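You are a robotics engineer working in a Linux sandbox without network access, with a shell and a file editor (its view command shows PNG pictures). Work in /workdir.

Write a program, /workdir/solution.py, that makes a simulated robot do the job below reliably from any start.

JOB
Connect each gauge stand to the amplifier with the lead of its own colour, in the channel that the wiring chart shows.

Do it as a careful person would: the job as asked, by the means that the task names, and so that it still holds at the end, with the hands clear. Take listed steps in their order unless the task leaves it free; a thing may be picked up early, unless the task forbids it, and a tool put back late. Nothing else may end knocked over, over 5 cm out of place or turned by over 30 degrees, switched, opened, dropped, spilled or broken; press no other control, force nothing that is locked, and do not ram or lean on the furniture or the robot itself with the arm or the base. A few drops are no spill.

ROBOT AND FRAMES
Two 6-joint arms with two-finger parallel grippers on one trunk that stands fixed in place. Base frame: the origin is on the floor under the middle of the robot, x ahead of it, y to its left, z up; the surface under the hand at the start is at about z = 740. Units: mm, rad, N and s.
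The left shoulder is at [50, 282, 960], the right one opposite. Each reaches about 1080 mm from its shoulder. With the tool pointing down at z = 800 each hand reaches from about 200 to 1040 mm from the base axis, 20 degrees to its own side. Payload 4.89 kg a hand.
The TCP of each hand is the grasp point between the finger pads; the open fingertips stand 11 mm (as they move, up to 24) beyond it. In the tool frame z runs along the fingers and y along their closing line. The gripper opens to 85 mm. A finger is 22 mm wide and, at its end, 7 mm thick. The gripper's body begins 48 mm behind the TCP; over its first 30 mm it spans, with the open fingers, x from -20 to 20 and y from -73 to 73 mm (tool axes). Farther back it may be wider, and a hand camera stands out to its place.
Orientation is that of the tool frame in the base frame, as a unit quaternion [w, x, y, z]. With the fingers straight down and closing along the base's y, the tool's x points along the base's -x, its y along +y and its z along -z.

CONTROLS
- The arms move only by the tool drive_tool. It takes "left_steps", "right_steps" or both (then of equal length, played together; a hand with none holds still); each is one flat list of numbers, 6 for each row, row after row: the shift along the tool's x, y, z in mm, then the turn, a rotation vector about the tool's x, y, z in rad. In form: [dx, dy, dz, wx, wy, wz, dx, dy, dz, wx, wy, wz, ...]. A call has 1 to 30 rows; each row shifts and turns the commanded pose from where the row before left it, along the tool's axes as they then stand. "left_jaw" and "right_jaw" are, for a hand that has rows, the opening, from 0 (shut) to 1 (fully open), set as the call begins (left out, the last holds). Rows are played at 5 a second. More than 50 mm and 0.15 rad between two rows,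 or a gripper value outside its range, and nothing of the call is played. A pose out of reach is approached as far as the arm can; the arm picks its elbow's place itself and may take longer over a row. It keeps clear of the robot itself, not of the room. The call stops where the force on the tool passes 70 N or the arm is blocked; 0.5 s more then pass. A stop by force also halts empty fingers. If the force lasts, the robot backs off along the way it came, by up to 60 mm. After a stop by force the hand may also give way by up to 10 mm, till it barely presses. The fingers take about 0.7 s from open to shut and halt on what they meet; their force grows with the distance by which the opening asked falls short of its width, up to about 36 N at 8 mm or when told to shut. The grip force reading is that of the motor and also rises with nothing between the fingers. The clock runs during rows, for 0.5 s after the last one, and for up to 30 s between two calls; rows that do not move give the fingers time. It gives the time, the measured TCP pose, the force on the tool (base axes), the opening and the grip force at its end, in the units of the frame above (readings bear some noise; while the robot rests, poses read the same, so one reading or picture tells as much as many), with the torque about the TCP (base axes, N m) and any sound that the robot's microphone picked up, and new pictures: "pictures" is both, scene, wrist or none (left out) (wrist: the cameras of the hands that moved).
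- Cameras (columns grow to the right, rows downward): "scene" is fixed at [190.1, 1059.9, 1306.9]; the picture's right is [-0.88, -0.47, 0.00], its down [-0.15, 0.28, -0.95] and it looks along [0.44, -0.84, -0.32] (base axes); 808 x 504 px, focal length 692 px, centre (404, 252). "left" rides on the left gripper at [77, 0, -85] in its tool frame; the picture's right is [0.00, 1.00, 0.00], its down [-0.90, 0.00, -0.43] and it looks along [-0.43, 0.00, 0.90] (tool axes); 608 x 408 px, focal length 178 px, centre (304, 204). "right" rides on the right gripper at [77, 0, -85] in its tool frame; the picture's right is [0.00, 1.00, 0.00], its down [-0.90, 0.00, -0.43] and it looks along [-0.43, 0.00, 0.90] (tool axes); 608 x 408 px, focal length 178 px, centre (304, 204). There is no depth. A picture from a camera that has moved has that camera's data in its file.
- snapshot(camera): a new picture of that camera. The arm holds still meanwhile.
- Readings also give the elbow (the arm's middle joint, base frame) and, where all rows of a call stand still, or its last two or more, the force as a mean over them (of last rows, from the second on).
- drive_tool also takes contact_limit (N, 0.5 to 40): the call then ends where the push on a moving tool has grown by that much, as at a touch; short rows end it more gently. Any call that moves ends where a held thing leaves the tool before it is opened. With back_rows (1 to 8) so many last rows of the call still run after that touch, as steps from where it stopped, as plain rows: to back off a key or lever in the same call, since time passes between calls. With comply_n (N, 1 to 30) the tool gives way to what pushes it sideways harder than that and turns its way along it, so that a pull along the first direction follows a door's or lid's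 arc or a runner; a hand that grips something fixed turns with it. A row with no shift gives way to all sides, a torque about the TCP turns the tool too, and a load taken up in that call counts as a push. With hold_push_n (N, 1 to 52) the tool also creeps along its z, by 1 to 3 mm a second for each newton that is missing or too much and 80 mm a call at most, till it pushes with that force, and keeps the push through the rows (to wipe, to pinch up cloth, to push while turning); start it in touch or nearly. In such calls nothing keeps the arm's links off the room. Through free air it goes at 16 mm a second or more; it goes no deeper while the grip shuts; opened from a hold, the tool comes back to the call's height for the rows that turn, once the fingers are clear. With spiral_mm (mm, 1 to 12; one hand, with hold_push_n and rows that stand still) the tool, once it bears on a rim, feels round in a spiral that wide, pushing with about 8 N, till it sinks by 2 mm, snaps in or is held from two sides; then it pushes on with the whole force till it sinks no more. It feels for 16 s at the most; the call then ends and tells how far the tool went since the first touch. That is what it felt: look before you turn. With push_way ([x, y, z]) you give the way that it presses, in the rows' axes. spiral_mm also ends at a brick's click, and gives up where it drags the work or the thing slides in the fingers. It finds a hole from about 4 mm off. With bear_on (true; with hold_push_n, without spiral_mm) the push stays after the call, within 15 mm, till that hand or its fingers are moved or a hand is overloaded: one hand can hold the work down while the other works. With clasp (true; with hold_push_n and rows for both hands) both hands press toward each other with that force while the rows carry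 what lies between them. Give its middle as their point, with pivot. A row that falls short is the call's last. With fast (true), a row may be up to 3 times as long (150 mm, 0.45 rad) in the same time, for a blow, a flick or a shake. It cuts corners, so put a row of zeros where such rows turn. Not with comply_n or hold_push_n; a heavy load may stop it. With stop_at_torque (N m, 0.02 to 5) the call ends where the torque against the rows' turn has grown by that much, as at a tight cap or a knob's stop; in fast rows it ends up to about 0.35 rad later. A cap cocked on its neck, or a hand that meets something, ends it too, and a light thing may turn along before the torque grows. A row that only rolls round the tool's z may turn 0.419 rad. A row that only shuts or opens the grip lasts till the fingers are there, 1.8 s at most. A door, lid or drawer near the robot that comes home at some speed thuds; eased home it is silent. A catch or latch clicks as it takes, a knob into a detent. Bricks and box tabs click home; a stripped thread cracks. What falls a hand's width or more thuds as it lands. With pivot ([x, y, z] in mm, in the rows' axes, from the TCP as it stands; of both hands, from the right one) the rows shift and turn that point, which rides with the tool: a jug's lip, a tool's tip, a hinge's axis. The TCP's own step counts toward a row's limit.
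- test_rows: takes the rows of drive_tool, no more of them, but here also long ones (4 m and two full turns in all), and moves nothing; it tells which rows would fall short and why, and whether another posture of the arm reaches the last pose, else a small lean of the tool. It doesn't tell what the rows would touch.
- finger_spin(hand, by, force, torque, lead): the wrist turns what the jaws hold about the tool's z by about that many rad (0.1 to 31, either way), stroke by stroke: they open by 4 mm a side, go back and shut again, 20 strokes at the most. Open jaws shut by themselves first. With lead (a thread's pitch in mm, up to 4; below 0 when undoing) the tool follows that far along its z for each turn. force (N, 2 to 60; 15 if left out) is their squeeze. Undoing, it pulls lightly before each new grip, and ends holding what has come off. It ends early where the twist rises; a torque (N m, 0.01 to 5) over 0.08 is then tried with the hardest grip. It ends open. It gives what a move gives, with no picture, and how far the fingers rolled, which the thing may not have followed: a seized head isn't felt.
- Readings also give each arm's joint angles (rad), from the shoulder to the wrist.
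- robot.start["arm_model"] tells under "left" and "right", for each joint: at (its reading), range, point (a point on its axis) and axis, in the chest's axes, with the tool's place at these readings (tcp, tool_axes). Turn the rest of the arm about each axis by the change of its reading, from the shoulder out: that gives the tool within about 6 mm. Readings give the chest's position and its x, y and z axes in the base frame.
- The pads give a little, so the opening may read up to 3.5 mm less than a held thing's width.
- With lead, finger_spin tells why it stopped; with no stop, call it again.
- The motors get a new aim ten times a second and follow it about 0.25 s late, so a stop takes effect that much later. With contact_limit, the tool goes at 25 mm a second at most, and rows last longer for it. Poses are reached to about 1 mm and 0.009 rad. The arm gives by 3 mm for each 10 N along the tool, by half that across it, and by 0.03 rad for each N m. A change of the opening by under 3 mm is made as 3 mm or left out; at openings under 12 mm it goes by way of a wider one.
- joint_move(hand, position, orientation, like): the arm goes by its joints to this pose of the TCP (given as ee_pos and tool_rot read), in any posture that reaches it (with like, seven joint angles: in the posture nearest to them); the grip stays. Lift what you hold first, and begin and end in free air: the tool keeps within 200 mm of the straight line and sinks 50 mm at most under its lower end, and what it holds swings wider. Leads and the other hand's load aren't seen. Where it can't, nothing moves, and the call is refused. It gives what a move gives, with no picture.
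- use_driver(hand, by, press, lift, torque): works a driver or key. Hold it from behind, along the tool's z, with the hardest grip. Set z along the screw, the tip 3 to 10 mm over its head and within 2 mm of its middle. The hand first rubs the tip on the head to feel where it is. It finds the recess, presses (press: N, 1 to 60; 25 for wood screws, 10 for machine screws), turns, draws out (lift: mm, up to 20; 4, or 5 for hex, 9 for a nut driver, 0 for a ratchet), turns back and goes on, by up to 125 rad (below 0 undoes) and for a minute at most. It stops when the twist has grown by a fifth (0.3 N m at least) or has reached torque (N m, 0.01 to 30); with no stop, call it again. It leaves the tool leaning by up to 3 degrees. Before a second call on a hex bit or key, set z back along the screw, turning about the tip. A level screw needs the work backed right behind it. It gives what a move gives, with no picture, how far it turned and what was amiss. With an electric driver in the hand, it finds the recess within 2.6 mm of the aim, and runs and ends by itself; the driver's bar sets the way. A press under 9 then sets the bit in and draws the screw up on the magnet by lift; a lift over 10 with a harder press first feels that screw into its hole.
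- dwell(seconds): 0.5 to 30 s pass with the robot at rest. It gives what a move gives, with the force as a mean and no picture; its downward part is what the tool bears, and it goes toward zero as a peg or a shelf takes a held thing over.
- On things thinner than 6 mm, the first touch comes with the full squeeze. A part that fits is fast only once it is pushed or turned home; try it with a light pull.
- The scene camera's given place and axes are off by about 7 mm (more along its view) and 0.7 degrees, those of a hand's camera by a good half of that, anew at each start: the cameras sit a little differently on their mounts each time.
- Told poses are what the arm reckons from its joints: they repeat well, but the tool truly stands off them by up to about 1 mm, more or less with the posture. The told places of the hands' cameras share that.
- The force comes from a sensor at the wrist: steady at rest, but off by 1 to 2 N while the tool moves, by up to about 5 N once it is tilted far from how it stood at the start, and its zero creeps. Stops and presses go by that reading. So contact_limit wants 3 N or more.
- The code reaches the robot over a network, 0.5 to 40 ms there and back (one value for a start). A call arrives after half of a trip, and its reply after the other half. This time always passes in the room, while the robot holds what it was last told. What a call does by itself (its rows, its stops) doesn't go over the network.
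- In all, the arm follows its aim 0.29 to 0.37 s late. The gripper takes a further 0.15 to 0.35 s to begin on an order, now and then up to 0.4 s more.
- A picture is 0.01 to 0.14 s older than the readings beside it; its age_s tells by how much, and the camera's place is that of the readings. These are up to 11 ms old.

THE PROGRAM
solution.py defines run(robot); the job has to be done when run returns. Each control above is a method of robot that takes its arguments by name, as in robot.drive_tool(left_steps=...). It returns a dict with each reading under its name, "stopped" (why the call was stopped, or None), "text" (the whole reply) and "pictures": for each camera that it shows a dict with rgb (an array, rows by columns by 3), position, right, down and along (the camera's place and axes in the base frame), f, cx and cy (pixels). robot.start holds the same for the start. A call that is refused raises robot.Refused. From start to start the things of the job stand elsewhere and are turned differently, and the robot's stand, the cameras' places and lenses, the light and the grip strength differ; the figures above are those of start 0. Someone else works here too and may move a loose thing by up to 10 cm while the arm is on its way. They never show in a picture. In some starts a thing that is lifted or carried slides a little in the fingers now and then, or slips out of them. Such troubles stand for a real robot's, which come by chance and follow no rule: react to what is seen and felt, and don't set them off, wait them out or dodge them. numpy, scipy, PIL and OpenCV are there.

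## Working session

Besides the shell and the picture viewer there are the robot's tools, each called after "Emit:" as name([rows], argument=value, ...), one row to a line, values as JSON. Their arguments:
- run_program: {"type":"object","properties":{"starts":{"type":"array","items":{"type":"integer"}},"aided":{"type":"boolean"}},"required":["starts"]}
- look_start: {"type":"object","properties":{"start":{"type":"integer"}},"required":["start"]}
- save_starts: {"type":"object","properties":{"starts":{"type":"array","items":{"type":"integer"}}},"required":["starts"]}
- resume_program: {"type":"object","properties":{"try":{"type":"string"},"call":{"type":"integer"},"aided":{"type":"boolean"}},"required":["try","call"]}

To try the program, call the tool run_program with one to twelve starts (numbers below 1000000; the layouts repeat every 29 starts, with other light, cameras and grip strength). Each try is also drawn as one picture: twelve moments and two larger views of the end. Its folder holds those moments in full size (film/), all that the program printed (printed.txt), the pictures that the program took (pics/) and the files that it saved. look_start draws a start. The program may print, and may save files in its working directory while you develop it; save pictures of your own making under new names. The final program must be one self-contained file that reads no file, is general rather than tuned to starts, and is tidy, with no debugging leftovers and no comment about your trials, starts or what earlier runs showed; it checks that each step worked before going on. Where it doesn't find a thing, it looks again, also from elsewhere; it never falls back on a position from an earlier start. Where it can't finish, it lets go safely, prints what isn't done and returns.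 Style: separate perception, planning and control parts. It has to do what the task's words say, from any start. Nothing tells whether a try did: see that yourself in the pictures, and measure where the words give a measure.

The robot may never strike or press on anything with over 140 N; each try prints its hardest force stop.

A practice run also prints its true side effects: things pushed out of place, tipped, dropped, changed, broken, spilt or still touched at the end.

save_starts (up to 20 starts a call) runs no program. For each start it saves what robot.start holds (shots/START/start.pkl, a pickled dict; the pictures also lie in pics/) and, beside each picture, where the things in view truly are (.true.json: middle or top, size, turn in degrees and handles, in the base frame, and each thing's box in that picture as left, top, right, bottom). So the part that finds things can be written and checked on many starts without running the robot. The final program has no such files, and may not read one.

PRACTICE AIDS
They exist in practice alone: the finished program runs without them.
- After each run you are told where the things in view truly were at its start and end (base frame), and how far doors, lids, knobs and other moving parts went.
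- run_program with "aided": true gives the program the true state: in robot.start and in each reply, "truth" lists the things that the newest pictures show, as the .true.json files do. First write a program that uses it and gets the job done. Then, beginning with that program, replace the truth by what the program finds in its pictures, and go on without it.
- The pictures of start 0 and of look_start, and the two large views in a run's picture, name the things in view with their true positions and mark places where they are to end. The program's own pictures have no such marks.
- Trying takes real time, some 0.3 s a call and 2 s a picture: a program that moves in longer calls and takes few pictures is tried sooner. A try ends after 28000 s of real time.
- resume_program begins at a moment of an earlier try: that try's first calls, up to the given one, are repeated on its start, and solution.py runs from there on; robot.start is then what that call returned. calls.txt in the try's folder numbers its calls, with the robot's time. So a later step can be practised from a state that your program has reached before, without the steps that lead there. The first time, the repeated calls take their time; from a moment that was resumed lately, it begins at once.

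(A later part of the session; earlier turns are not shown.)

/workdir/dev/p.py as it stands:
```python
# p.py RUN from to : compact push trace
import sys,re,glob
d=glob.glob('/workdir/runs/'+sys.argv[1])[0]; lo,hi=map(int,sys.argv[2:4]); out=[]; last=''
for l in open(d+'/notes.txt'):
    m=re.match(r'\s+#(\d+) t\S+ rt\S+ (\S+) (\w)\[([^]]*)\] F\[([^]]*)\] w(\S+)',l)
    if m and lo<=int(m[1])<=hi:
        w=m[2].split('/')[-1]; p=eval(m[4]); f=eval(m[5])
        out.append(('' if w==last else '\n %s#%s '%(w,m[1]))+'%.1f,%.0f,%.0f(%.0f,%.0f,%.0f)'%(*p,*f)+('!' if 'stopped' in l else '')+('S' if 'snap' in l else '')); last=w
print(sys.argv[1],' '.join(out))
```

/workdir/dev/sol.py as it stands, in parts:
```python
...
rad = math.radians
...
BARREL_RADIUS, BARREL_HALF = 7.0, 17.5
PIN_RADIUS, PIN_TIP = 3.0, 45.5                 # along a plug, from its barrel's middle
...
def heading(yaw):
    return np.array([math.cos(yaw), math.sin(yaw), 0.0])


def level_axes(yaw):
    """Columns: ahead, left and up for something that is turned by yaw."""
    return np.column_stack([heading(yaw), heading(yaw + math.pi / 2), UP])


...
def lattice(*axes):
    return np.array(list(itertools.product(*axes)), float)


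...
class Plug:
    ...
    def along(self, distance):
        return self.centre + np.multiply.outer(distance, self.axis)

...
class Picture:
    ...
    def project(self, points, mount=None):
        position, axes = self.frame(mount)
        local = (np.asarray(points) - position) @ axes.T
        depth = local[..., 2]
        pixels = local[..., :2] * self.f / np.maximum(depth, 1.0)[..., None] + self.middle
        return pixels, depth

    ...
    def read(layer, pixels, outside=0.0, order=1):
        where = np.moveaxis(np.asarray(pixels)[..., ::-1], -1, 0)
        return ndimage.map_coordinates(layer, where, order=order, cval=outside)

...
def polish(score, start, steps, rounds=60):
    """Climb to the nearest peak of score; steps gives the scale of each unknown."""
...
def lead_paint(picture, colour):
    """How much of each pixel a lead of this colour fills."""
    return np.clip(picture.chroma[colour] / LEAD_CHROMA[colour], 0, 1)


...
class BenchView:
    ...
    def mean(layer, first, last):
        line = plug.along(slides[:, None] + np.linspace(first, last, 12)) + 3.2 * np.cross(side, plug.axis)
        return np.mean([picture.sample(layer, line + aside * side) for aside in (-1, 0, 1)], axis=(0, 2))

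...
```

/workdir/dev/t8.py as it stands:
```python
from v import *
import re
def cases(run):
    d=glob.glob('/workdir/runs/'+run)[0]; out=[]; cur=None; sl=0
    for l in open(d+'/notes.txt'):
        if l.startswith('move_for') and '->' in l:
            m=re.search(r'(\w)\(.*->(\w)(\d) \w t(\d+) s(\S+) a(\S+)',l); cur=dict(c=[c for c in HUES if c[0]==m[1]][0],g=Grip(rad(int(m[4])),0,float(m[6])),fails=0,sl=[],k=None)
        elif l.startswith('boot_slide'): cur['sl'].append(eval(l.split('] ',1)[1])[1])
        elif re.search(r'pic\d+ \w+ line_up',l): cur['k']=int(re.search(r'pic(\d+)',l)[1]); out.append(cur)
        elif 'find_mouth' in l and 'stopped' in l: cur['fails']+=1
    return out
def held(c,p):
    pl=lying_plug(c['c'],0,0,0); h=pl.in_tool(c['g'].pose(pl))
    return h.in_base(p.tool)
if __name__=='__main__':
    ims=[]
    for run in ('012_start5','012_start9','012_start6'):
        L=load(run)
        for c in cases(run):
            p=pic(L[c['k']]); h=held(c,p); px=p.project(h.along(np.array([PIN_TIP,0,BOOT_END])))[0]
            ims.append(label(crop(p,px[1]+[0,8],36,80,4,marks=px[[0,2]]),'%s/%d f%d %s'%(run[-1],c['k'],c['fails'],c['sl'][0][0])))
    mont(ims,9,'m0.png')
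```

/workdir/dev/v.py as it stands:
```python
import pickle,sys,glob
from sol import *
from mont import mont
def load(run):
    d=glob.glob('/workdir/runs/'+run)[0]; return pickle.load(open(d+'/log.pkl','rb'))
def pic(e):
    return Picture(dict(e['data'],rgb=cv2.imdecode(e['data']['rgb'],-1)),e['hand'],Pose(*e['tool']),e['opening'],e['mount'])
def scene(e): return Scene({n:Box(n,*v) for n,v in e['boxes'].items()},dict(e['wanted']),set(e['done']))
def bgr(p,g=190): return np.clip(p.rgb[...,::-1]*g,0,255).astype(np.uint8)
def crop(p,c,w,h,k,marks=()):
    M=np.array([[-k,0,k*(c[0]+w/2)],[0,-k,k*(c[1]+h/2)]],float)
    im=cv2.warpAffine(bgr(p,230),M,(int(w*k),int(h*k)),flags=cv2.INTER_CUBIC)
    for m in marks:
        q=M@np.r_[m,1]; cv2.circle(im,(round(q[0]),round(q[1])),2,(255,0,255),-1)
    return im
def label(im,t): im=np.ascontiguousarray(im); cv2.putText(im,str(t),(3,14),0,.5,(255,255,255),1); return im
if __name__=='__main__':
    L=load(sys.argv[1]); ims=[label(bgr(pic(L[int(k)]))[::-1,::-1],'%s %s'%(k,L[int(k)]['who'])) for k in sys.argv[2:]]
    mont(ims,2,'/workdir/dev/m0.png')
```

View /workdir/dev/m0.png

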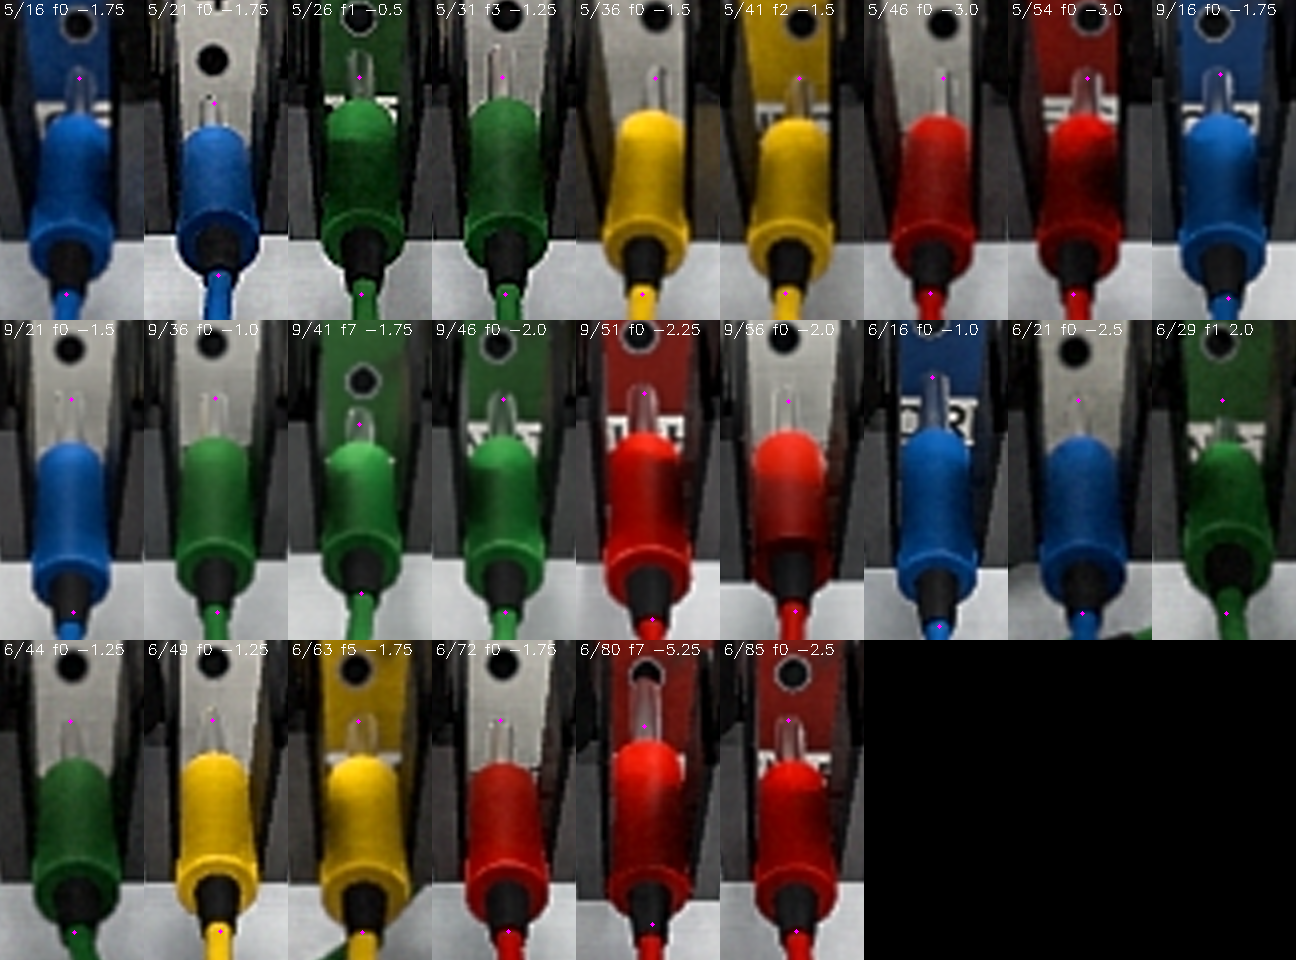

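```bash
cd /workdir/dev; python3 p.py 012_start9 158 190; python3 p.py 012_start9 204 216; python3 p.py 012_start6 250 283; python3 p.py 012_start5 191 208; python3 s.py 012_start9 | grep survey;  python3 s.py 012_start6 | grep survey;  python3 s.py 012_start5 | grep survey; grep socket_offset ../runs/012_start9/notes.txt | tr '\n' ' '
```

```text
012_start9 
 find_mouth#159 765.0,-270,805(-1,-1,-1) 772.6,-269,804(-1,-1,-2)! 767.5,-269,806(-0,-1,-1) 765.1,-270,803(0,0,-0) 766.2,-269,802(-1,-1,-1) 765.2,-270,803(-1,-1,-1) 772.6,-269,802(0,-2,-1)! 767.9,-269,803(-0,-0,-0) 765.3,-270,806(-0,-1,-0) 766.5,-269,808(-1,-1,-0) 766.4,-269,808(-1,-1,-1) 765.4,-270,808(-0,-1,-1) 770.9,-269,806(-1,-1,-2)! 766.2,-270,807(-0,0,-0) 766.3,-269,801(-0,-2,-0) 770.7,-270,800(-1,-1,-0)! 765.7,-269,800(-1,-0,0) 765.6,-269,809(-0,-1,-0) 770.5,-269,809(-1,-1,-1)! 765.3,-270,809(0,-1,-0) 765.4,-268,804(-0,-1,0) 765.4,-268,804(-1,-1,0) 765.8,-267,805(-1,-2,-0) 765.7,-267,805(-1,-2,-1) 771.4,-267,805(-1,-1,-0)! 766.6,-267,805(-0,-1,-1) 766.2,-272,804(-1,-1,-1) 765.8,-271,805(-0,-0,-1) 773.0,-270,804(-2,0,-2)! 768.5,-271,804(0,-1,-1) 
 put_aside#189 748.2,-273,805(0,-0,-0) 
 carry#190 751.1,-281,779(-0,-1,-0)
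012_start9 
 pick#204 756.8,-279,767(-1,0,0) 
 carry#206 754.0,-271,800(-0,-1,-0) 
 find_mouth#208 769.3,-270,804(-1,-1,-1) 769.7,-268,804(-1,-1,-1) 769.7,-268,805(-1,-1,-0) 768.7,-269,805(-1,-1,-1) 782.6,-268,805(-1,-1,0) 
 push#213 788.0,-267,805(-6,-3,1) 792.4,-266,805(-15,-4,3) 798.9,-266,805(-17,-3,2) 801.6,-266,805(-16,-3,2)
012_start6 
 pick#250 693.9,-42,767(0,0,-0) 
 carry#252 797.4,-275,800(0,0,0) 797.5,-275,800(0,0,0) 796.7,-276,801(0,1,-0) 
 find_mouth#256 812.2,-278,804(0,-0,-0) 820.1,-278,804(-0,2,-0)! 815.2,-278,805(-0,0,-0) 812.5,-278,803(0,-0,-0) 812.2,-277,802(-0,-0,-0) 819.5,-278,803(-0,1,-1)! 814.9,-277,803(1,0,0) 811.7,-278,808(-0,0,-1) 812.6,-277,806(0,0,-0) 817.4,-278,806(-1,-0,-1)! 812.6,-278,806(0,0,-0) 812.1,-278,801(1,0,-0) 812.1,-278,801(1,1,-0) 813.1,-277,801(1,0,-0) 812.5,-276,800(0,-0,-0) 817.6,-277,800(0,0,-1)! 813.1,-277,800(0,-0,0) 812.2,-278,810(0,1,-1) 812.0,-277,809(1,1,-0) 817.4,-278,809(-0,1,-0)! 812.8,-278,809(0,0,-0) 812.9,-276,806(1,0,-0) 812.3,-275,804(0,0,0) 812.1,-275,805(-0,0,0) 827.0,-277,804(-2,-2,-1) 
 push#281 832.8,-277,805(-5,-1,-2) 836.7,-278,805(-15,-2,1) 844.2,-278,805(-16,-2,1)
012_start5 
 carry#192 771.9,-108,799(-0,0,0) 772.0,-108,799(-0,1,0) 770.4,-108,800(-0,1,-0) 
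 find_mouth#196 785.7,-110,805(-2,1,-0) 791.9,-110,805(-1,0,-0)! 787.3,-110,805(-0,0,-0) 786.1,-109,802(-1,1,-0) 790.8,-110,802(-1,1,-0)! 785.7,-110,803(-0,1,-0) 785.9,-109,806(-1,0,-1) 799.9,-110,807(-2,0,-1) 
 push#204 805.3,-111,806(-8,2,-2) 809.3,-111,806(-18,5,0) 818.6,-112,806(-12,3,-3) 819.2,-112,806(-12,2,-3) 821.2,-112,806(-14,3,-2)S
survey {a: [852.7,52.7,1.7],r: [820.7,358.2,-7.0],y: [832.7,-137.8,-7.4],g: [824.6,-263.5,5.2],b: [829.8,226.1,11.0]}
survey {a: [855.4,50.6,3.5],r: [820.6,358.2,-7.1],y: [832.7,-137.8,-7.8],g: [824.5,-263.5,5.1],b: [830.5,227.2,10.7]}
survey {a: [878.1,-98.9,-6.6],r: [880.8,213.4,9.9],y: [868.8,-281.2,-3.7],g: [883.1,-389.0,-6.0],b: [864.1,70.9,-1.0]}
survey {a: [878.0,-98.9,-6.6],r: [880.8,213.2,9.9],y: [868.6,-281.3,-3.8],g: [887.6,-376.4,-16.2],b: [865.9,70.4,-1.5]}
survey {a: [779.4,50.0,-0.0],r: [797.0,359.0,18.5],y: [842.3,-114.0,-4.7],g: [828.1,-241.2,-14.3],b: [847.7,219.8,-1.2]}
socket_offset [0.0s] [0.2, 0.1] socket_offset [0.0s] [0.1, -0.2] socket_offset [0.0s] [-0.1, -0.2] socket_offset [0.0s] [-0.6, -0.2] socket_offset [0.0s] [0.1, 0.1] socket_offset [0.0s] [0.1, 0.4] socket_offset [0.0s] [0.2, 0.3] 
```

```bash
cd /workdir/dev; cat > t9.py <<'E'
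from t8 import *
def rims(plug, ends):
    angles = np.arange(24) * math.pi / 12
    across = heading(plug.yaw + math.pi / 2)
    rim = np.outer(np.cos(angles), across) + np.outer(np.sin(angles), np.cross(plug.axis, across))
    return np.vstack([plug.along(place) + radius * rim for place, radius in ends])
def edge(picture, layer, points, k=1.3):
    pixels, _ = picture.project(points)
    hull = cv2.convexHull(pixels.astype(np.float32))[:, 0]
    edges = np.roll(hull, -1, axis=0) - hull
    lengths = np.linalg.norm(edges, axis=1)
    outward = edges[:, ::-1] * [1, -1] / np.maximum(lengths, 1e-6)[:, None]
    points = hull + np.multiply.outer((np.arange(6) + 0.5) / 6, edges)
    step = picture.read(layer, points - k * outward) - picture.read(layer, points + k * outward)
    return (step.mean(axis=0) * lengths).sum() / lengths.sum()
BAR=((-17.5,7),(17.5,7)); BOOT=((-17.5,4),(-27.5,3))
def fit(p,plug):
    paint=np.sqrt(lead_paint(p,plug.colour)); dark=np.clip((0.65-p.bright)/0.4,0,1)*(1-p.colour[plug.colour])
    ax=level_axes(plug.yaw)
    def placed(x):
        slide,left,yaw,pitch=x
        return replace(plug,centre=plug.centre+ax@[slide,left,BARREL_HALF*abs(pitch)],axis=ax@[math.cos(pitch),yaw,math.sin(pitch)])
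    def score(x):
        q=placed(x); return edge(p,paint,rims(q,BAR))+0.4*edge(p,dark,rims(q,BOOT))
    seeds=lattice(np.arange(-12,12.1,1.5),[0],[0],rad(4)*np.arange(-4,5))
    x,s=polish(score,max(seeds,key=score),(1,.5,.02,.03))
    return x,s,placed(x)
if __name__=='__main__':
    import time
    ims=[]
    for run in ('012_start5','012_start9','012_start6','012_start3','012_start7','012_start10'):
        L=load(run)
        for c in cases(run):
            o=[]
            for k in (c['k']-1,c['k']):
                p=pic(L[k]); h=held(c,p); t=time.time(); x,s,q=fit(p,h); d=(q.along(PIN_TIP)-h.along(PIN_TIP))@level_axes(h.yaw)
                o.append('%5.1f %4.1f %5.1f p%5.1f s%.2f'%(*d,np.degrees(x[3]),s))
            print(run[9:],c['k'],c['c'][0],'f%d'%c['fails'],' | '.join(o))
    print(time.time()-t)
E
python3 t9.py
```

```text
5 16 b f0  -1.1  0.2  -3.6 p -7.2 s0.45 |  -2.9 -0.3   2.7 p  2.6 s0.41
5 21 b f0  -0.4  0.7  -3.1 p -6.4 s0.52 |  -3.2  0.9   1.3 p  1.4 s0.52
5 26 g f1   0.3 -0.1   1.5 p  1.1 s0.53 |   1.7  0.1   4.0 p  3.4 s0.62
5 31 g f3   0.0 -0.2  -2.5 p -5.3 s0.52 |   1.1  0.2   5.8 p  5.0 s0.65
5 36 y f0   0.5  0.2  -3.2 p -6.7 s0.50 |  -1.7  0.4   3.4 p  3.1 s0.53
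5 41 y f2  -0.3  0.0  -3.3 p -6.9 s0.51 |  -3.0  0.3   1.6 p  1.5 s0.50
5 46 r f0  -2.1  0.1  -6.2 p-13.0 s0.43 |  -3.0  0.1   3.4 p  2.9 s0.47
5 54 r f0  -0.5  0.7  -3.5 p -7.4 s0.38 |  -2.8 -0.4   3.6 p  3.1 s0.44
9 16 b f0  -3.4  0.2  -4.3 p -8.6 s0.44 |  -3.4  0.3   2.0 p  2.1 s0.41
9 21 b f0  -3.6  0.3  -4.6 p -9.7 s0.44 |  -3.7  0.3  -2.8 p -6.3 s0.53
9 36 g f0  -0.7 -0.1  -3.6 p -7.7 s0.46 |  -1.7  0.7   1.3 p  1.2 s0.58
9 41 g f7  -2.2  1.4   2.0 p  1.8 s0.48 |  -3.5  0.8   3.8 p  3.5 s0.53
9 46 g f0  -1.9  1.1  -3.2 p -6.6 s0.41 |  -2.2  0.7   1.8 p  1.7 s0.55
9 51 r f0  -1.2  0.1  -3.3 p -7.1 s0.41 |  -3.4  0.8   3.1 p  2.5 s0.48
9 56 r f0   0.4  1.4  -3.2 p -7.3 s0.43 |   0.2  1.0   2.5 p  1.8 s0.53
6 16 b f0  -2.1  0.3  -4.3 p -9.1 s0.43 |  -1.5 -0.4  -3.9 p -8.3 s0.48
6 21 b f0  -2.4 -0.1  -3.7 p -7.4 s0.45 |  -2.8 -0.3  -4.0 p -7.7 s0.44
6 29 g f1  -5.2 -1.5  -3.1 p -6.3 s0.41 |  -4.3 -0.5  -2.9 p -5.5 s0.52
6 44 g f0  -2.9 -1.8  -0.1 p -0.1 s0.45 |  -1.9 -0.3   0.0 p -0.0 s0.57
6 49 y f0   0.3 -0.1  -3.3 p -7.0 s0.54 |  -2.0  0.4   3.3 p  2.8 s0.59
6 63 y f5  -0.7 -0.9  -3.4 p -6.8 s0.53 |   4.5  1.1  20.8 p 19.3 s0.45
6 72 r f0  -4.4  0.3  -4.4 p -9.3 s0.45 |  -4.0  0.1   1.5 p  1.3 s0.51
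6 80 r f7   2.1 -0.3   4.8 p  4.3 s0.48 |  -5.0  0.6  12.1 p 11.1 s0.49
6 85 r f0  -3.2 -0.0  -3.9 p -7.6 s0.39 |  -4.5  0.3   1.8 p  2.0 s0.49
3 16 b f0  -1.6 -0.1  -3.3 p -6.7 s0.46 |  -2.1 -0.0  -3.4 p -6.8 s0.51
3 21 b f0  -0.5  0.5  -3.6 p -7.3 s0.48 |  -1.5  0.1  -3.8 p -8.1 s0.54
3 26 g f0  -3.3 -0.8  -3.7 p -7.2 s0.46 |  -4.5 -0.7  -0.4 p -0.4 s0.58
3 34 y f0  -0.3 -0.9  -3.7 p -7.7 s0.44 |  -6.1 -0.5  -1.8 p -3.7 s0.48
3 39 y f2  -2.5  0.6  -6.4 p-13.5 s0.41 |  -1.2 -0.2  -0.4 p -1.6 s0.44
3 49 y f0   0.5  0.6  -3.6 p -7.4 s0.41 |  -2.7 -0.2   4.6 p  4.2 s0.43
3 54 r f0  -4.6  0.4  -7.2 p-14.9 s0.39 |  -5.1  0.6   3.8 p  3.6 s0.43
7 16 g f0  -2.2  0.3   0.7 p  0.6 s0.55 |  -0.7  1.0   1.0 p  0.9 s0.54
7 21 g f0  -2.4 -0.1  -3.5 p -7.0 s0.50 |  -2.5  0.4   0.6 p  0.4 s0.63
7 26 b f0  -2.5  1.1  -3.6 p -7.3 s0.45 |  -2.2  0.8   0.9 p  1.0 s0.44
7 31 b f0  -2.0  0.1  -3.6 p -7.4 s0.50 |  -2.0 -0.0   0.7 p  0.5 s0.57
7 39 y f0  -2.1  1.0  -4.7 p -9.9 s0.37 |  -3.1  0.4   2.6 p  2.4 s0.55
7 47 y f2  -2.1 -0.3  -4.1 p -8.4 s0.48 |  -4.4 -0.4   1.7 p  1.4 s0.51
10 16 g f0   0.1  0.1  -3.1 p -6.1 s0.51 |  -0.5  0.6   1.6 p  1.4 s0.61
10 21 b f0  -0.1  1.0  -3.5 p -7.4 s0.47 |  -0.6  0.1   1.4 p  1.4 s0.52
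10 29 b f2  -4.1  0.5  -5.7 p-12.0 s0.41 |  -4.0 -0.3  -5.4 p-11.7 s0.47
10 34 r f0  -6.4  0.2  -4.5 p -9.0 s0.41 |  -4.7 -0.1  -1.9 p -3.6 s0.45
10 39 r f0  -7.5  0.8  -4.3 p -8.4 s0.45 |  -7.4  0.4   1.4 p  1.5 s0.47
10 44 y f0  -0.7 -0.0  -3.2 p -6.8 s0.48 |  -0.2 -0.3  -0.9 p -1.9 s0.54
10 49 y f0  -0.9  0.0  -7.2 p-14.7 s0.47 |  -4.6  0.2  14.1 p 12.9 s0.45
0.05251955986022949
```

```bash
cd /workdir/dev; wc -l parts/*.py; cat build.sh; cat parts/p0_head.py; cat parts/p1_picture.py
```

```text
  209 parts/p0_head.py
  111 parts/p1_picture.py
  217 parts/p2_boxes.py
  102 parts/p3_chart.py
  160 parts/p4_plugs.py
  367 parts/p5_plan.py
  112 parts/p6_control.py
  345 parts/p7_job.py
 1623 total
#!/bin/bash
cd /workdir/dev; cat parts/p*.py > sol.py
[ "$1" = dbg ] && cat sol.py debug.py > ../solution.py
[ "$1" = final ] && cp sol.py ../solution.py
python3 -c "import sol"
"""Wire four gauge stands to the amplifier as the wiring chart shows.

The file has four parts: perception (pictures to places), planning (places to
grips and routes), control (guarded arm moves) and the job that joins them.
Lengths are in mm, angles in rad and forces in N, all in the base frame.
"""
import functools
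import itertools
import math
from dataclasses import dataclass, field, replace

import cv2
import numpy as np
from scipy import ndimage, optimize, spatial
from scipy.spatial.transform import Rotation

# ----------------------------------------------------------------------------
# Dimensions and geometry
# ----------------------------------------------------------------------------

rad = math.radians
UP = np.array([0.0, 0.0, 1.0])
SIDES = {"left": 1, "right": -1}
HUES = {"red": 2, "yellow": 48, "green": 122, "blue": 213}
AMPLIFIER = "amplifier"

BENCH = 740.0
SOCKET_HEIGHT = 45.0
CHANNEL_OFFSETS = (75.0, 25.0, -25.0, -75.0)    # channels 1 to 4, to the left
BOX_DEPTH = 110.0
BARREL_RADIUS, BARREL_HALF = 7.0, 17.5
PIN_RADIUS, PIN_TIP = 3.0, 45.5                 # along a plug, from its barrel's middle
BOOT_END = -27.5
HOME_DEPTH = PIN_TIP - BARREL_HALF
CORD_RADIUS = 2.3
CAMERA_PLACE = np.array([77.0, 0.0, -85.0])     # tool frame


def heading(yaw):
    return np.array([math.cos(yaw), math.sin(yaw), 0.0])


def level_axes(yaw):
    """Columns: ahead, left and up for something that is turned by yaw."""
    return np.column_stack([heading(yaw), heading(yaw + math.pi / 2), UP])


def wrap(angle):
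    return (angle + math.pi) % (2 * math.pi) - math.pi


def turn_matrix(vector):
    return Rotation.from_rotvec(vector).as_matrix()


def turn_vector(matrix):
    return Rotation.from_matrix(matrix).as_rotvec()


def tool_axes(yaw, tilt):
    """Fingers point down, swung forward by tilt toward yaw; the camera trails."""
    z = math.sin(tilt) * heading(yaw) - math.cos(tilt) * UP
    x = -math.cos(tilt) * heading(yaw) - math.sin(tilt) * UP
    return np.column_stack([x, heading(yaw + math.pi / 2), z])


def lattice(*axes):
    return np.array(list(itertools.product(*axes)), float)


def fingertip(opening):
    """How far the fingertips stand beyond the TCP."""
    return 24.0 - 0.92 * (57.15 - math.sqrt(57.15 ** 2 - (opening / 2 - 4.9) ** 2))


@functools.lru_cache(maxsize=None)
def gripper_balls(opening):
    """The hand with its camera as balls: rows of x, y, z, radius (tool frame)."""
    tip, inner = fingertip(opening), opening / 2
    joint = np.array([inner + 25.0, tip - 49.0])
    knuckle = np.array([56.0 + 0.08 * opening, -64.0 - 0.27 * opening])
    half = [(x, inner + 3.5, tip - back, 3.5) for x in (-7.5, 0, 7.5) for back in (3.5, 10)]
    half += [(x, inner + 7.0, tip - back, 7.0) for x in (-5, 5) for back in (18, 27, 36)]
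    half += [(x, inner + 15.0, tip - 42.0, 7.0) for x in (-6, 6)]
    for share in np.linspace(0, 1, 5):
        half += [(x, *(joint + share * (knuckle - joint)), 8.0) for x in (-6, 6)]
        half += [(x, inner + 8.0 + share * (5.0 - inner), tip - 46.0 - 50.0 * share, 8.0)
                 for x in (-12, 12)]
    half += [(0, 22.0, -72.0, 23.0), (0, 42.0, -84.0, 14.0)]
    balls = half + [(x, -y, z, r) for x, y, z, r in half]
    balls += [(0, 0, z, 42.0) for z in range(-110, -280, -28)]
    balls += [(88.0, 0, -100.0, 32.0), (55.0, 0, -115.0, 20.0)]
    return np.array(balls, float)


@dataclass
class Pose:
    position: np.ndarray
    axes: np.ndarray

    def moved(self, shift):
        return Pose(self.position + shift, self.axes)

    def to_base(self, points):
        return self.position + np.asarray(points) @ self.axes.T

    def to_tool(self, points):
        return (np.asarray(points) - self.position) @ self.axes

    @property
    def angles(self):
        """Yaw, tilt and sideways lean."""
        return Rotation.from_matrix(self.axes @ tool_axes(0, 0)).as_euler("ZYX") * [1, -1, 1]

    def toward(self, other, share):
        """A pose in between; the wrist turns by way of straight ahead."""
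        angles = self.angles + share * (other.angles - self.angles)
        axes = Rotation.from_euler("ZYX", angles * [1, -1, 1]).as_matrix() @ tool_axes(0, 0)
        return Pose(self.position + share * (other.position - self.position), axes)

    def gap(self, other):
        """Distance and angle to another pose."""
        return (np.linalg.norm(other.position - self.position),
                np.linalg.norm(other.angles - self.angles))


def subdivide(poses, step, turn):
    """The poses after the first, with more between them: step mm and turn rad apart at most."""
    fine = []
    for start, end in zip(poses, poses[1:]):
        distance, angle = start.gap(end)
        count = max(1, math.ceil(distance / step), math.ceil(angle / turn))
        fine += [start.toward(end, (k + 1) / count) for k in range(count)]
    return fine


@dataclass
class Box:
    """A gauge stand (named by its colour) or the amplifier.

    x, y is the middle of its front face; yaw is the way that a plug goes in.
    """
    name: str
    x: float
    y: float
    yaw: float

    @property
    def half_width(self):
        return 105.0 if self.name == AMPLIFIER else 40.0

    @property
    def offsets(self):
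        return CHANNEL_OFFSETS if self.name == AMPLIFIER else (0.0,)

    def place(self, points):
        """From (into the box, to the left, above the bench) to the base frame."""
        return np.array([self.x, self.y, BENCH]) + np.asarray(points) @ level_axes(self.yaw).T

    def local(self, points):
        return (np.asarray(points) - [self.x, self.y, BENCH]) @ level_axes(self.yaw)

    def socket(self, index=0):
        return self.place([0.0, self.offsets[index], SOCKET_HEIGHT])

    def blocks(self):
        """Its solid parts, each as lowest and highest corner in its own frame."""
        body = ((0, -self.half_width, 0), (BOX_DEPTH, self.half_width, 72))
        return [body] if self.name == AMPLIFIER else [body, ((26, -38, 70), (BOX_DEPTH, 24, 192))]


@dataclass
class Plug:
    """A plug: the middle of its barrel and the way that its pin points."""
    colour: str
    centre: np.ndarray
    axis: np.ndarray
    score: float = 0.0

    @property
    def yaw(self):
        return math.atan2(self.axis[1], self.axis[0])

    def along(self, distance):
        return self.centre + np.multiply.outer(distance, self.axis)

    def balls(self):
        """The plug as balls: rows of x, y, z, radius."""
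        places, radii = np.array([(-24, 4), (-12, 7), (-6, 7), (0, 7), (6, 7), (12, 7),
                                  (24, 3), (33, 3), (42.5, 3)]).T
        return np.column_stack([self.along(places), radii])

    def in_tool(self, tool):
        return replace(self, centre=tool.to_tool(self.centre), axis=self.axis @ tool.axes)

    def in_base(self, tool):
        return replace(self, centre=tool.to_base(self.centre), axis=tool.axes @ self.axis)


def lying_plug(colour, x, y, yaw, score=0.0):
    return Plug(colour, np.array([x, y, BENCH + BARREL_RADIUS]), heading(yaw), score)


def entering_plug(colour, box, index, depth):
    """A plug in line with a socket, with its pin's tip depth mm inside."""
    axis = heading(box.yaw)
    return Plug(colour, box.socket(index) + (depth - PIN_TIP) * axis, axis)


# ----------------------------------------------------------------------------
# Perception: pictures
# ----------------------------------------------------------------------------

class Picture:
    """A hand camera's picture, white-balanced, with its projection.

    mount is the camera's live correction: a shift and a turn in its own axes.
    """

    def __init__(self, data, hand, tool, opening, mount):
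        self.hand, self.tool, self.opening, self.mount = hand, tool, opening, mount
        self.told_position = np.array(data["position"], float)
        told = np.array([data["right"], data["down"], data["along"]], float)
        self.told_axes = Rotation.from_matrix(told).as_matrix()
        self.f = data["f"]
        self.middle = np.array([data["cx"], data["cy"]]) - 0.5
        self.rgb = self._balanced(np.asarray(data["rgb"], np.float32))
        self.bright = self.rgb.max(axis=2)
        self.pale = self.rgb.min(axis=2)
        self.colour, self.chroma = self._colours()
        self.clear = self._not_gripper()

    @staticmethod
    def _balanced(rgb):
        """Scale the channels so that the grey bench and walls come out as 1."""
        pixels = cv2.blur(rgb, (5, 5))[::4, ::4].reshape(-1, 3)
        high = pixels.max(axis=1)
        greyish = high - pixels.min(axis=1) < 0.3 * high
        lit = greyish & (high >= np.percentile(high[greyish], 65))
        return rgb / np.median(pixels[lit], axis=0).astype(np.float32)

    def _colours(self):
        """For each lead colour: how surely a pixel has it, and how much of it."""
        smooth = cv2.GaussianBlur(self.rgb, (0, 0), 0.6)
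        hue = cv2.cvtColor(cv2.GaussianBlur(self.rgb, (0, 0), 0.8), cv2.COLOR_RGB2HSV)[..., 0]
        spread = smooth.max(axis=2) - smooth.min(axis=2)
        vivid = np.clip((spread / (smooth.max(axis=2) + 0.15) - 0.09) / 0.16, 0, 1)
        colour, chroma = {}, {}
        for name, middle in HUES.items():
            off = np.abs((hue - middle + 180) % 360 - 180)
            window = np.clip(((24 if name in ("red", "yellow") else 40) - off) / 8, 0, 1)
            colour[name], chroma[name] = vivid * window, spread * window
        return colour, chroma

    def _not_gripper(self):
        balls = gripper_balls(round(self.opening))
        pixels, depth = self.project(self.tool.to_base(balls[:, :3]))
        slack = 2.5 if self.mount.any() else 7.0
        mask = np.ones(self.bright.shape, np.float32)
        for (u, v), z, radius in zip(pixels, depth, balls[:, 3]):
            if z > radius + 10:
                cv2.circle(mask, (round(u), round(v)), round((radius + slack) * self.f / z), 0, -1)
        mask[round(self.middle[1] + 0.6 * self.f):] = 0
        return mask

    def frame(self, mount=None):
        """The camera's place and its axes (rows: right, down, along)."""
        mount = self.mount if mount is None else mount
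        return (self.told_position + mount[:3] @ self.told_axes,
                turn_matrix(mount[3:]) @ self.told_axes)

    @property
    def eye(self):
        return self.frame()[0]

    def project(self, points, mount=None):
        position, axes = self.frame(mount)
        local = (np.asarray(points) - position) @ axes.T
        depth = local[..., 2]
        pixels = local[..., :2] * self.f / np.maximum(depth, 1.0)[..., None] + self.middle
        return pixels, depth

    def ray(self, pixels):
        flat = (np.asarray(pixels, float) - self.middle) / self.f
        return np.concatenate([flat, np.ones_like(flat[..., :1])], axis=-1) @ self.frame()[1]

    def on_level(self, pixels, height):
        ray = self.ray(pixels)
        return self.eye + ray * ((height - self.eye[2]) / ray[..., 2:])

    @staticmethod
    def read(layer, pixels, outside=0.0, order=1):
        where = np.moveaxis(np.asarray(pixels)[..., ::-1], -1, 0)
        return ndimage.map_coordinates(layer, where, order=order, cval=outside)

    def sample(self, layer, points):
        return self.read(layer, self.project(points)[0])

    def hull_mask(self, points, grow=0):
        """The pixels that the convex hull of some points covers."""
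        mask = np.zeros(self.bright.shape, np.uint8)
        pixels, depth = self.project(points)
        if (depth > 10).sum() >= 3:
            hull = cv2.convexHull(np.clip(pixels[depth > 10], -5000, 5000).round().astype(np.int32))
            cv2.fillConvexPoly(mask, hull, 1)
            if grow:
                cv2.polylines(mask, [hull], True, 1, 2 * grow + 1)
        return mask > 0


def polish(score, start, steps, rounds=60):
    """Climb to the nearest peak of score; steps gives the scale of each unknown."""
    steps = np.asarray(steps, float)
    simplex = np.vstack([np.zeros(len(steps)), np.eye(len(steps))])
    best = optimize.minimize(lambda x: -score(start + x * steps), simplex[0], method="Nelder-Mead",
                             options={"initial_simplex": simplex, "xatol": 0.03, "fatol": 1e-4,
                                      "maxfev": rounds * len(steps)})
    return start + best.x * steps, -best.fun
```

```bash
cd /workdir/dev; cat parts/p4_plugs.py
```

```text
# ----------------------------------------------------------------------------
# Perception: plugs and cords
# ----------------------------------------------------------------------------

LEAD_CHROMA = {"red": 0.7, "yellow": 0.55, "green": 0.3, "blue": 0.55}
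MAP_STEP = 2.0
HIDDEN = 255


def lead_paint(picture, colour):
    """How much of each pixel a lead of this colour fills."""
    return np.clip(picture.chroma[colour] / LEAD_CHROMA[colour], 0, 1)


def bench_view(picture, boxes, seated=()):
    """The pixels in which neither the gripper, a box nor a seated plug hides the bench."""
    shown = picture.clear > 0
    for box in boxes.values():
        for low, high in box.blocks():
            shown &= ~picture.hull_mask(box.place(lattice(*zip(low, high))), grow=2)
    for plug in seated:
        shown &= ~picture.hull_mask(barrel_rims(plug), grow=3)
    return shown.astype(np.float32)


def plug_pattern(picture, colour, shown):
    """What a lying plug looks like: groups of (layer, points in its own frame, weight)."""
    paint = lead_paint(picture, colour) * shown
    others = np.max([picture.colour[name] for name in HUES if name != colour], axis=0) * shown
    dark = np.clip((0.75 - picture.bright) / 0.4, 0, 1) * (1 - paint) * shown
    level = [BARREL_RADIUS]
    return [(np.maximum(paint, 0.4 * others), lattice(range(-14, 15, 7), [-4.5, 0, 4.5], level), 0.75),
            (paint, lattice([-12, -4, 4, 12], [-11.5, 11.5], level), -0.5),
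            (paint, lattice([25, 30, 36, 42], [-2, 2], level), -0.4),
            (paint, lattice([-24], [-7, 7], level), -0.2),
            (dark, lattice([-25, -23], [0], level), 0.15),
            (ndimage.maximum_filter(paint, 3), lattice([-34, -39], [0], [6]), 0.2)]


def barrel_rims(plug):
    """Points round both ends of a more or less level plug's barrel."""
    angles = np.arange(24) * math.pi / 12
    across = heading(plug.yaw + math.pi / 2)
    rim = np.outer(np.cos(angles), across) + np.outer(np.sin(angles), np.cross(plug.axis, across))
    return (plug.along(np.array([[-BARREL_HALF], [BARREL_HALF]])) + BARREL_RADIUS * rim).reshape(-1, 3)


def outline_score(picture, paint, plug):
    """How sharply the paint ends along the outline that this plug's barrel would have."""
    pixels, _ = picture.project(barrel_rims(plug))
    hull = cv2.convexHull(pixels.astype(np.float32))[:, 0]
    edges = np.roll(hull, -1, axis=0) - hull
    lengths = np.linalg.norm(edges, axis=1)
    outward = edges[:, ::-1] * [1, -1] / np.maximum(lengths, 1e-6)[:, None]
    points = hull + np.multiply.outer((np.arange(6) + 0.5) / 6, edges)
    step = picture.read(paint, points - 1.3 * outward) - picture.read(paint, points + 1.3 * outward)
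    return (step.mean(axis=0) * lengths).sum() / lengths.sum()


def fit_lying_plug(picture, colour, pattern, seed, reach):
    """The plug that fits best within reach mm of a seed point on the bench."""
    shifts = np.arange(-reach, reach + 1, 3)
    places = lattice(seed[0] + shifts, seed[1] + shifts, np.arange(-12, 12) * math.pi / 12)
    start = places[np.argmax(pattern_scores(picture, pattern, places))]
    paint = pattern[1][0]

    def likeness(place):
        return pattern_scores(picture, pattern, place[None])[0]

    place, _ = polish(lambda p: likeness(p) + outline_score(picture, paint, lying_plug(colour, *p)),
                      start, (1.5, 1.5, 0.08), rounds=25)
    return lying_plug(colour, *place, likeness(place))


class BenchView:
    """Pictures of the bench taken while nothing moved, and what they show together."""

    def __init__(self, boxes, seated):
        self.boxes, self.seated = boxes, seated
        self.pictures, self.shown, self.cords = [], [], []
        xs, ys = np.arange(480, 1000, MAP_STEP), np.arange(-700, 700, MAP_STEP)
        self.grid = lattice(xs, ys, [BENCH + BARREL_RADIUS]).reshape(len(xs), len(ys), 3)

    def add(self, picture):
        self.pictures.append(picture)
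        self.shown.append(bench_view(picture, self.boxes, self.seated))

    def plugs(self, colour, least=0.62):
        """The lying plugs of a colour, the surest first."""
        fits = []
        for picture, shown in zip(self.pictures, self.shown):
            pattern = plug_pattern(picture, colour, shown)
            pixels, depth = picture.project(self.grid)
            mass = cv2.GaussianBlur(picture.read(pattern[1][0], pixels) * (depth > 20), (0, 0), 6 / MAP_STEP)
            peaks = np.argwhere((mass == ndimage.maximum_filter(mass, 11)) & (mass > 0.3))
            for cell in sorted(peaks, key=lambda c: -mass[tuple(c)])[:6]:
                plug = fit_lying_plug(picture, colour, pattern, self.grid[tuple(cell)], 9)
                if plug.score > least:
                    fits.append((plug.score - np.linalg.norm(plug.centre - picture.eye) / 1500, plug))
        found = []
        for _, plug in sorted(fits, key=lambda fit: -fit[0]):
            if all(np.linalg.norm(plug.centre - other.centre) > 12 for other in found):
                found.append(plug)
        return found

    def mark_cords(self, loose):
        """Note for each pixel the colours of cord that it shows or may hide, one bit each."""
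        self.cords = []
        for picture, shown in zip(self.pictures, self.shown):
            bits = np.zeros(shown.shape, np.uint8)
            for bit, colour in enumerate(HUES):
                paint = lead_paint(picture, colour) > 0.22
                for plug in loose:
                    if plug.colour == colour:
                        paint &= ~picture.hull_mask(barrel_rims(plug), grow=3)
                bits |= paint.astype(np.uint8) << bit
            self.cords.append(np.where(shown > 0, bits, HIDDEN))

    def _agreed(self, points):
        """The bits that all pictures have at these points."""
        agreed = np.full(points.shape[:-1], HIDDEN)
        for picture, bits in zip(self.pictures, self.cords):
            pixels, depth = picture.project(points)
            agreed &= np.where(depth > 20, picture.read(bits, pixels, outside=HIDDEN, order=0), HIDDEN)
        return agreed

    def cords_over(self, points):
        """For points of the bench: whether a cord lies on them, or hangs above them."""
        agreed = self._agreed(points[..., None, :] * [1, 1, 0] + np.outer(BENCH + np.arange(3, 52, 6), UP))
        return ((agreed > 0) & (agreed < HIDDEN)).any(axis=-1)

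    def bare(self):
        """A map of the cells where plain bench shows and no cord is."""
        plain = np.zeros(self.grid.shape[:2], bool)
        for picture, shown in zip(self.pictures, self.shown):
            pixels, depth = picture.project(self.grid * [1, 1, 0] + BENCH * UP)
            plain |= (picture.read(picture.pale * shown, pixels) > 0.62) & (depth > 20)
        return plain & ~self.cords_over(self.grid)

    def cells(self, points):
        cells = np.round((points[..., :2] - self.grid[0, 0, :2]) / MAP_STEP).astype(int)
        return tuple(np.moveaxis(np.clip(cells, 0, np.array(self.grid.shape[:2]) - 1), -1, 0))


def boot_slide(picture, plug, reach):
    """How far along its axis a plug's black boot shows from its supposed place, and how clearly."""
    dark = np.clip((0.65 - picture.bright) / 0.3, 0, 1) * (1 - picture.colour[plug.colour])
    side = np.cross(plug.axis, picture.eye - plug.along(BOOT_END))
    side /= np.linalg.norm(side)
    slides = np.arange(-reach, reach + 0.1, 0.25)

    def mean(layer, first, last):
        line = plug.along(slides[:, None] + np.linspace(first, last, 12)) + 3.2 * np.cross(side, plug.axis)
        return np.mean([picture.sample(layer, line + aside * side) for aside in (-1, 0, 1)], axis=(0, 2))

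    scores = (mean(dark, BOOT_END, -BARREL_HALF) - 0.5 * mean(dark, BOOT_END - 5, BOOT_END)
              + 0.5 * (mean(picture.colour[plug.colour], -BARREL_HALF, -BARREL_HALF + 8) - 1))
    return slides[np.argmax(scores)], scores.max()
```

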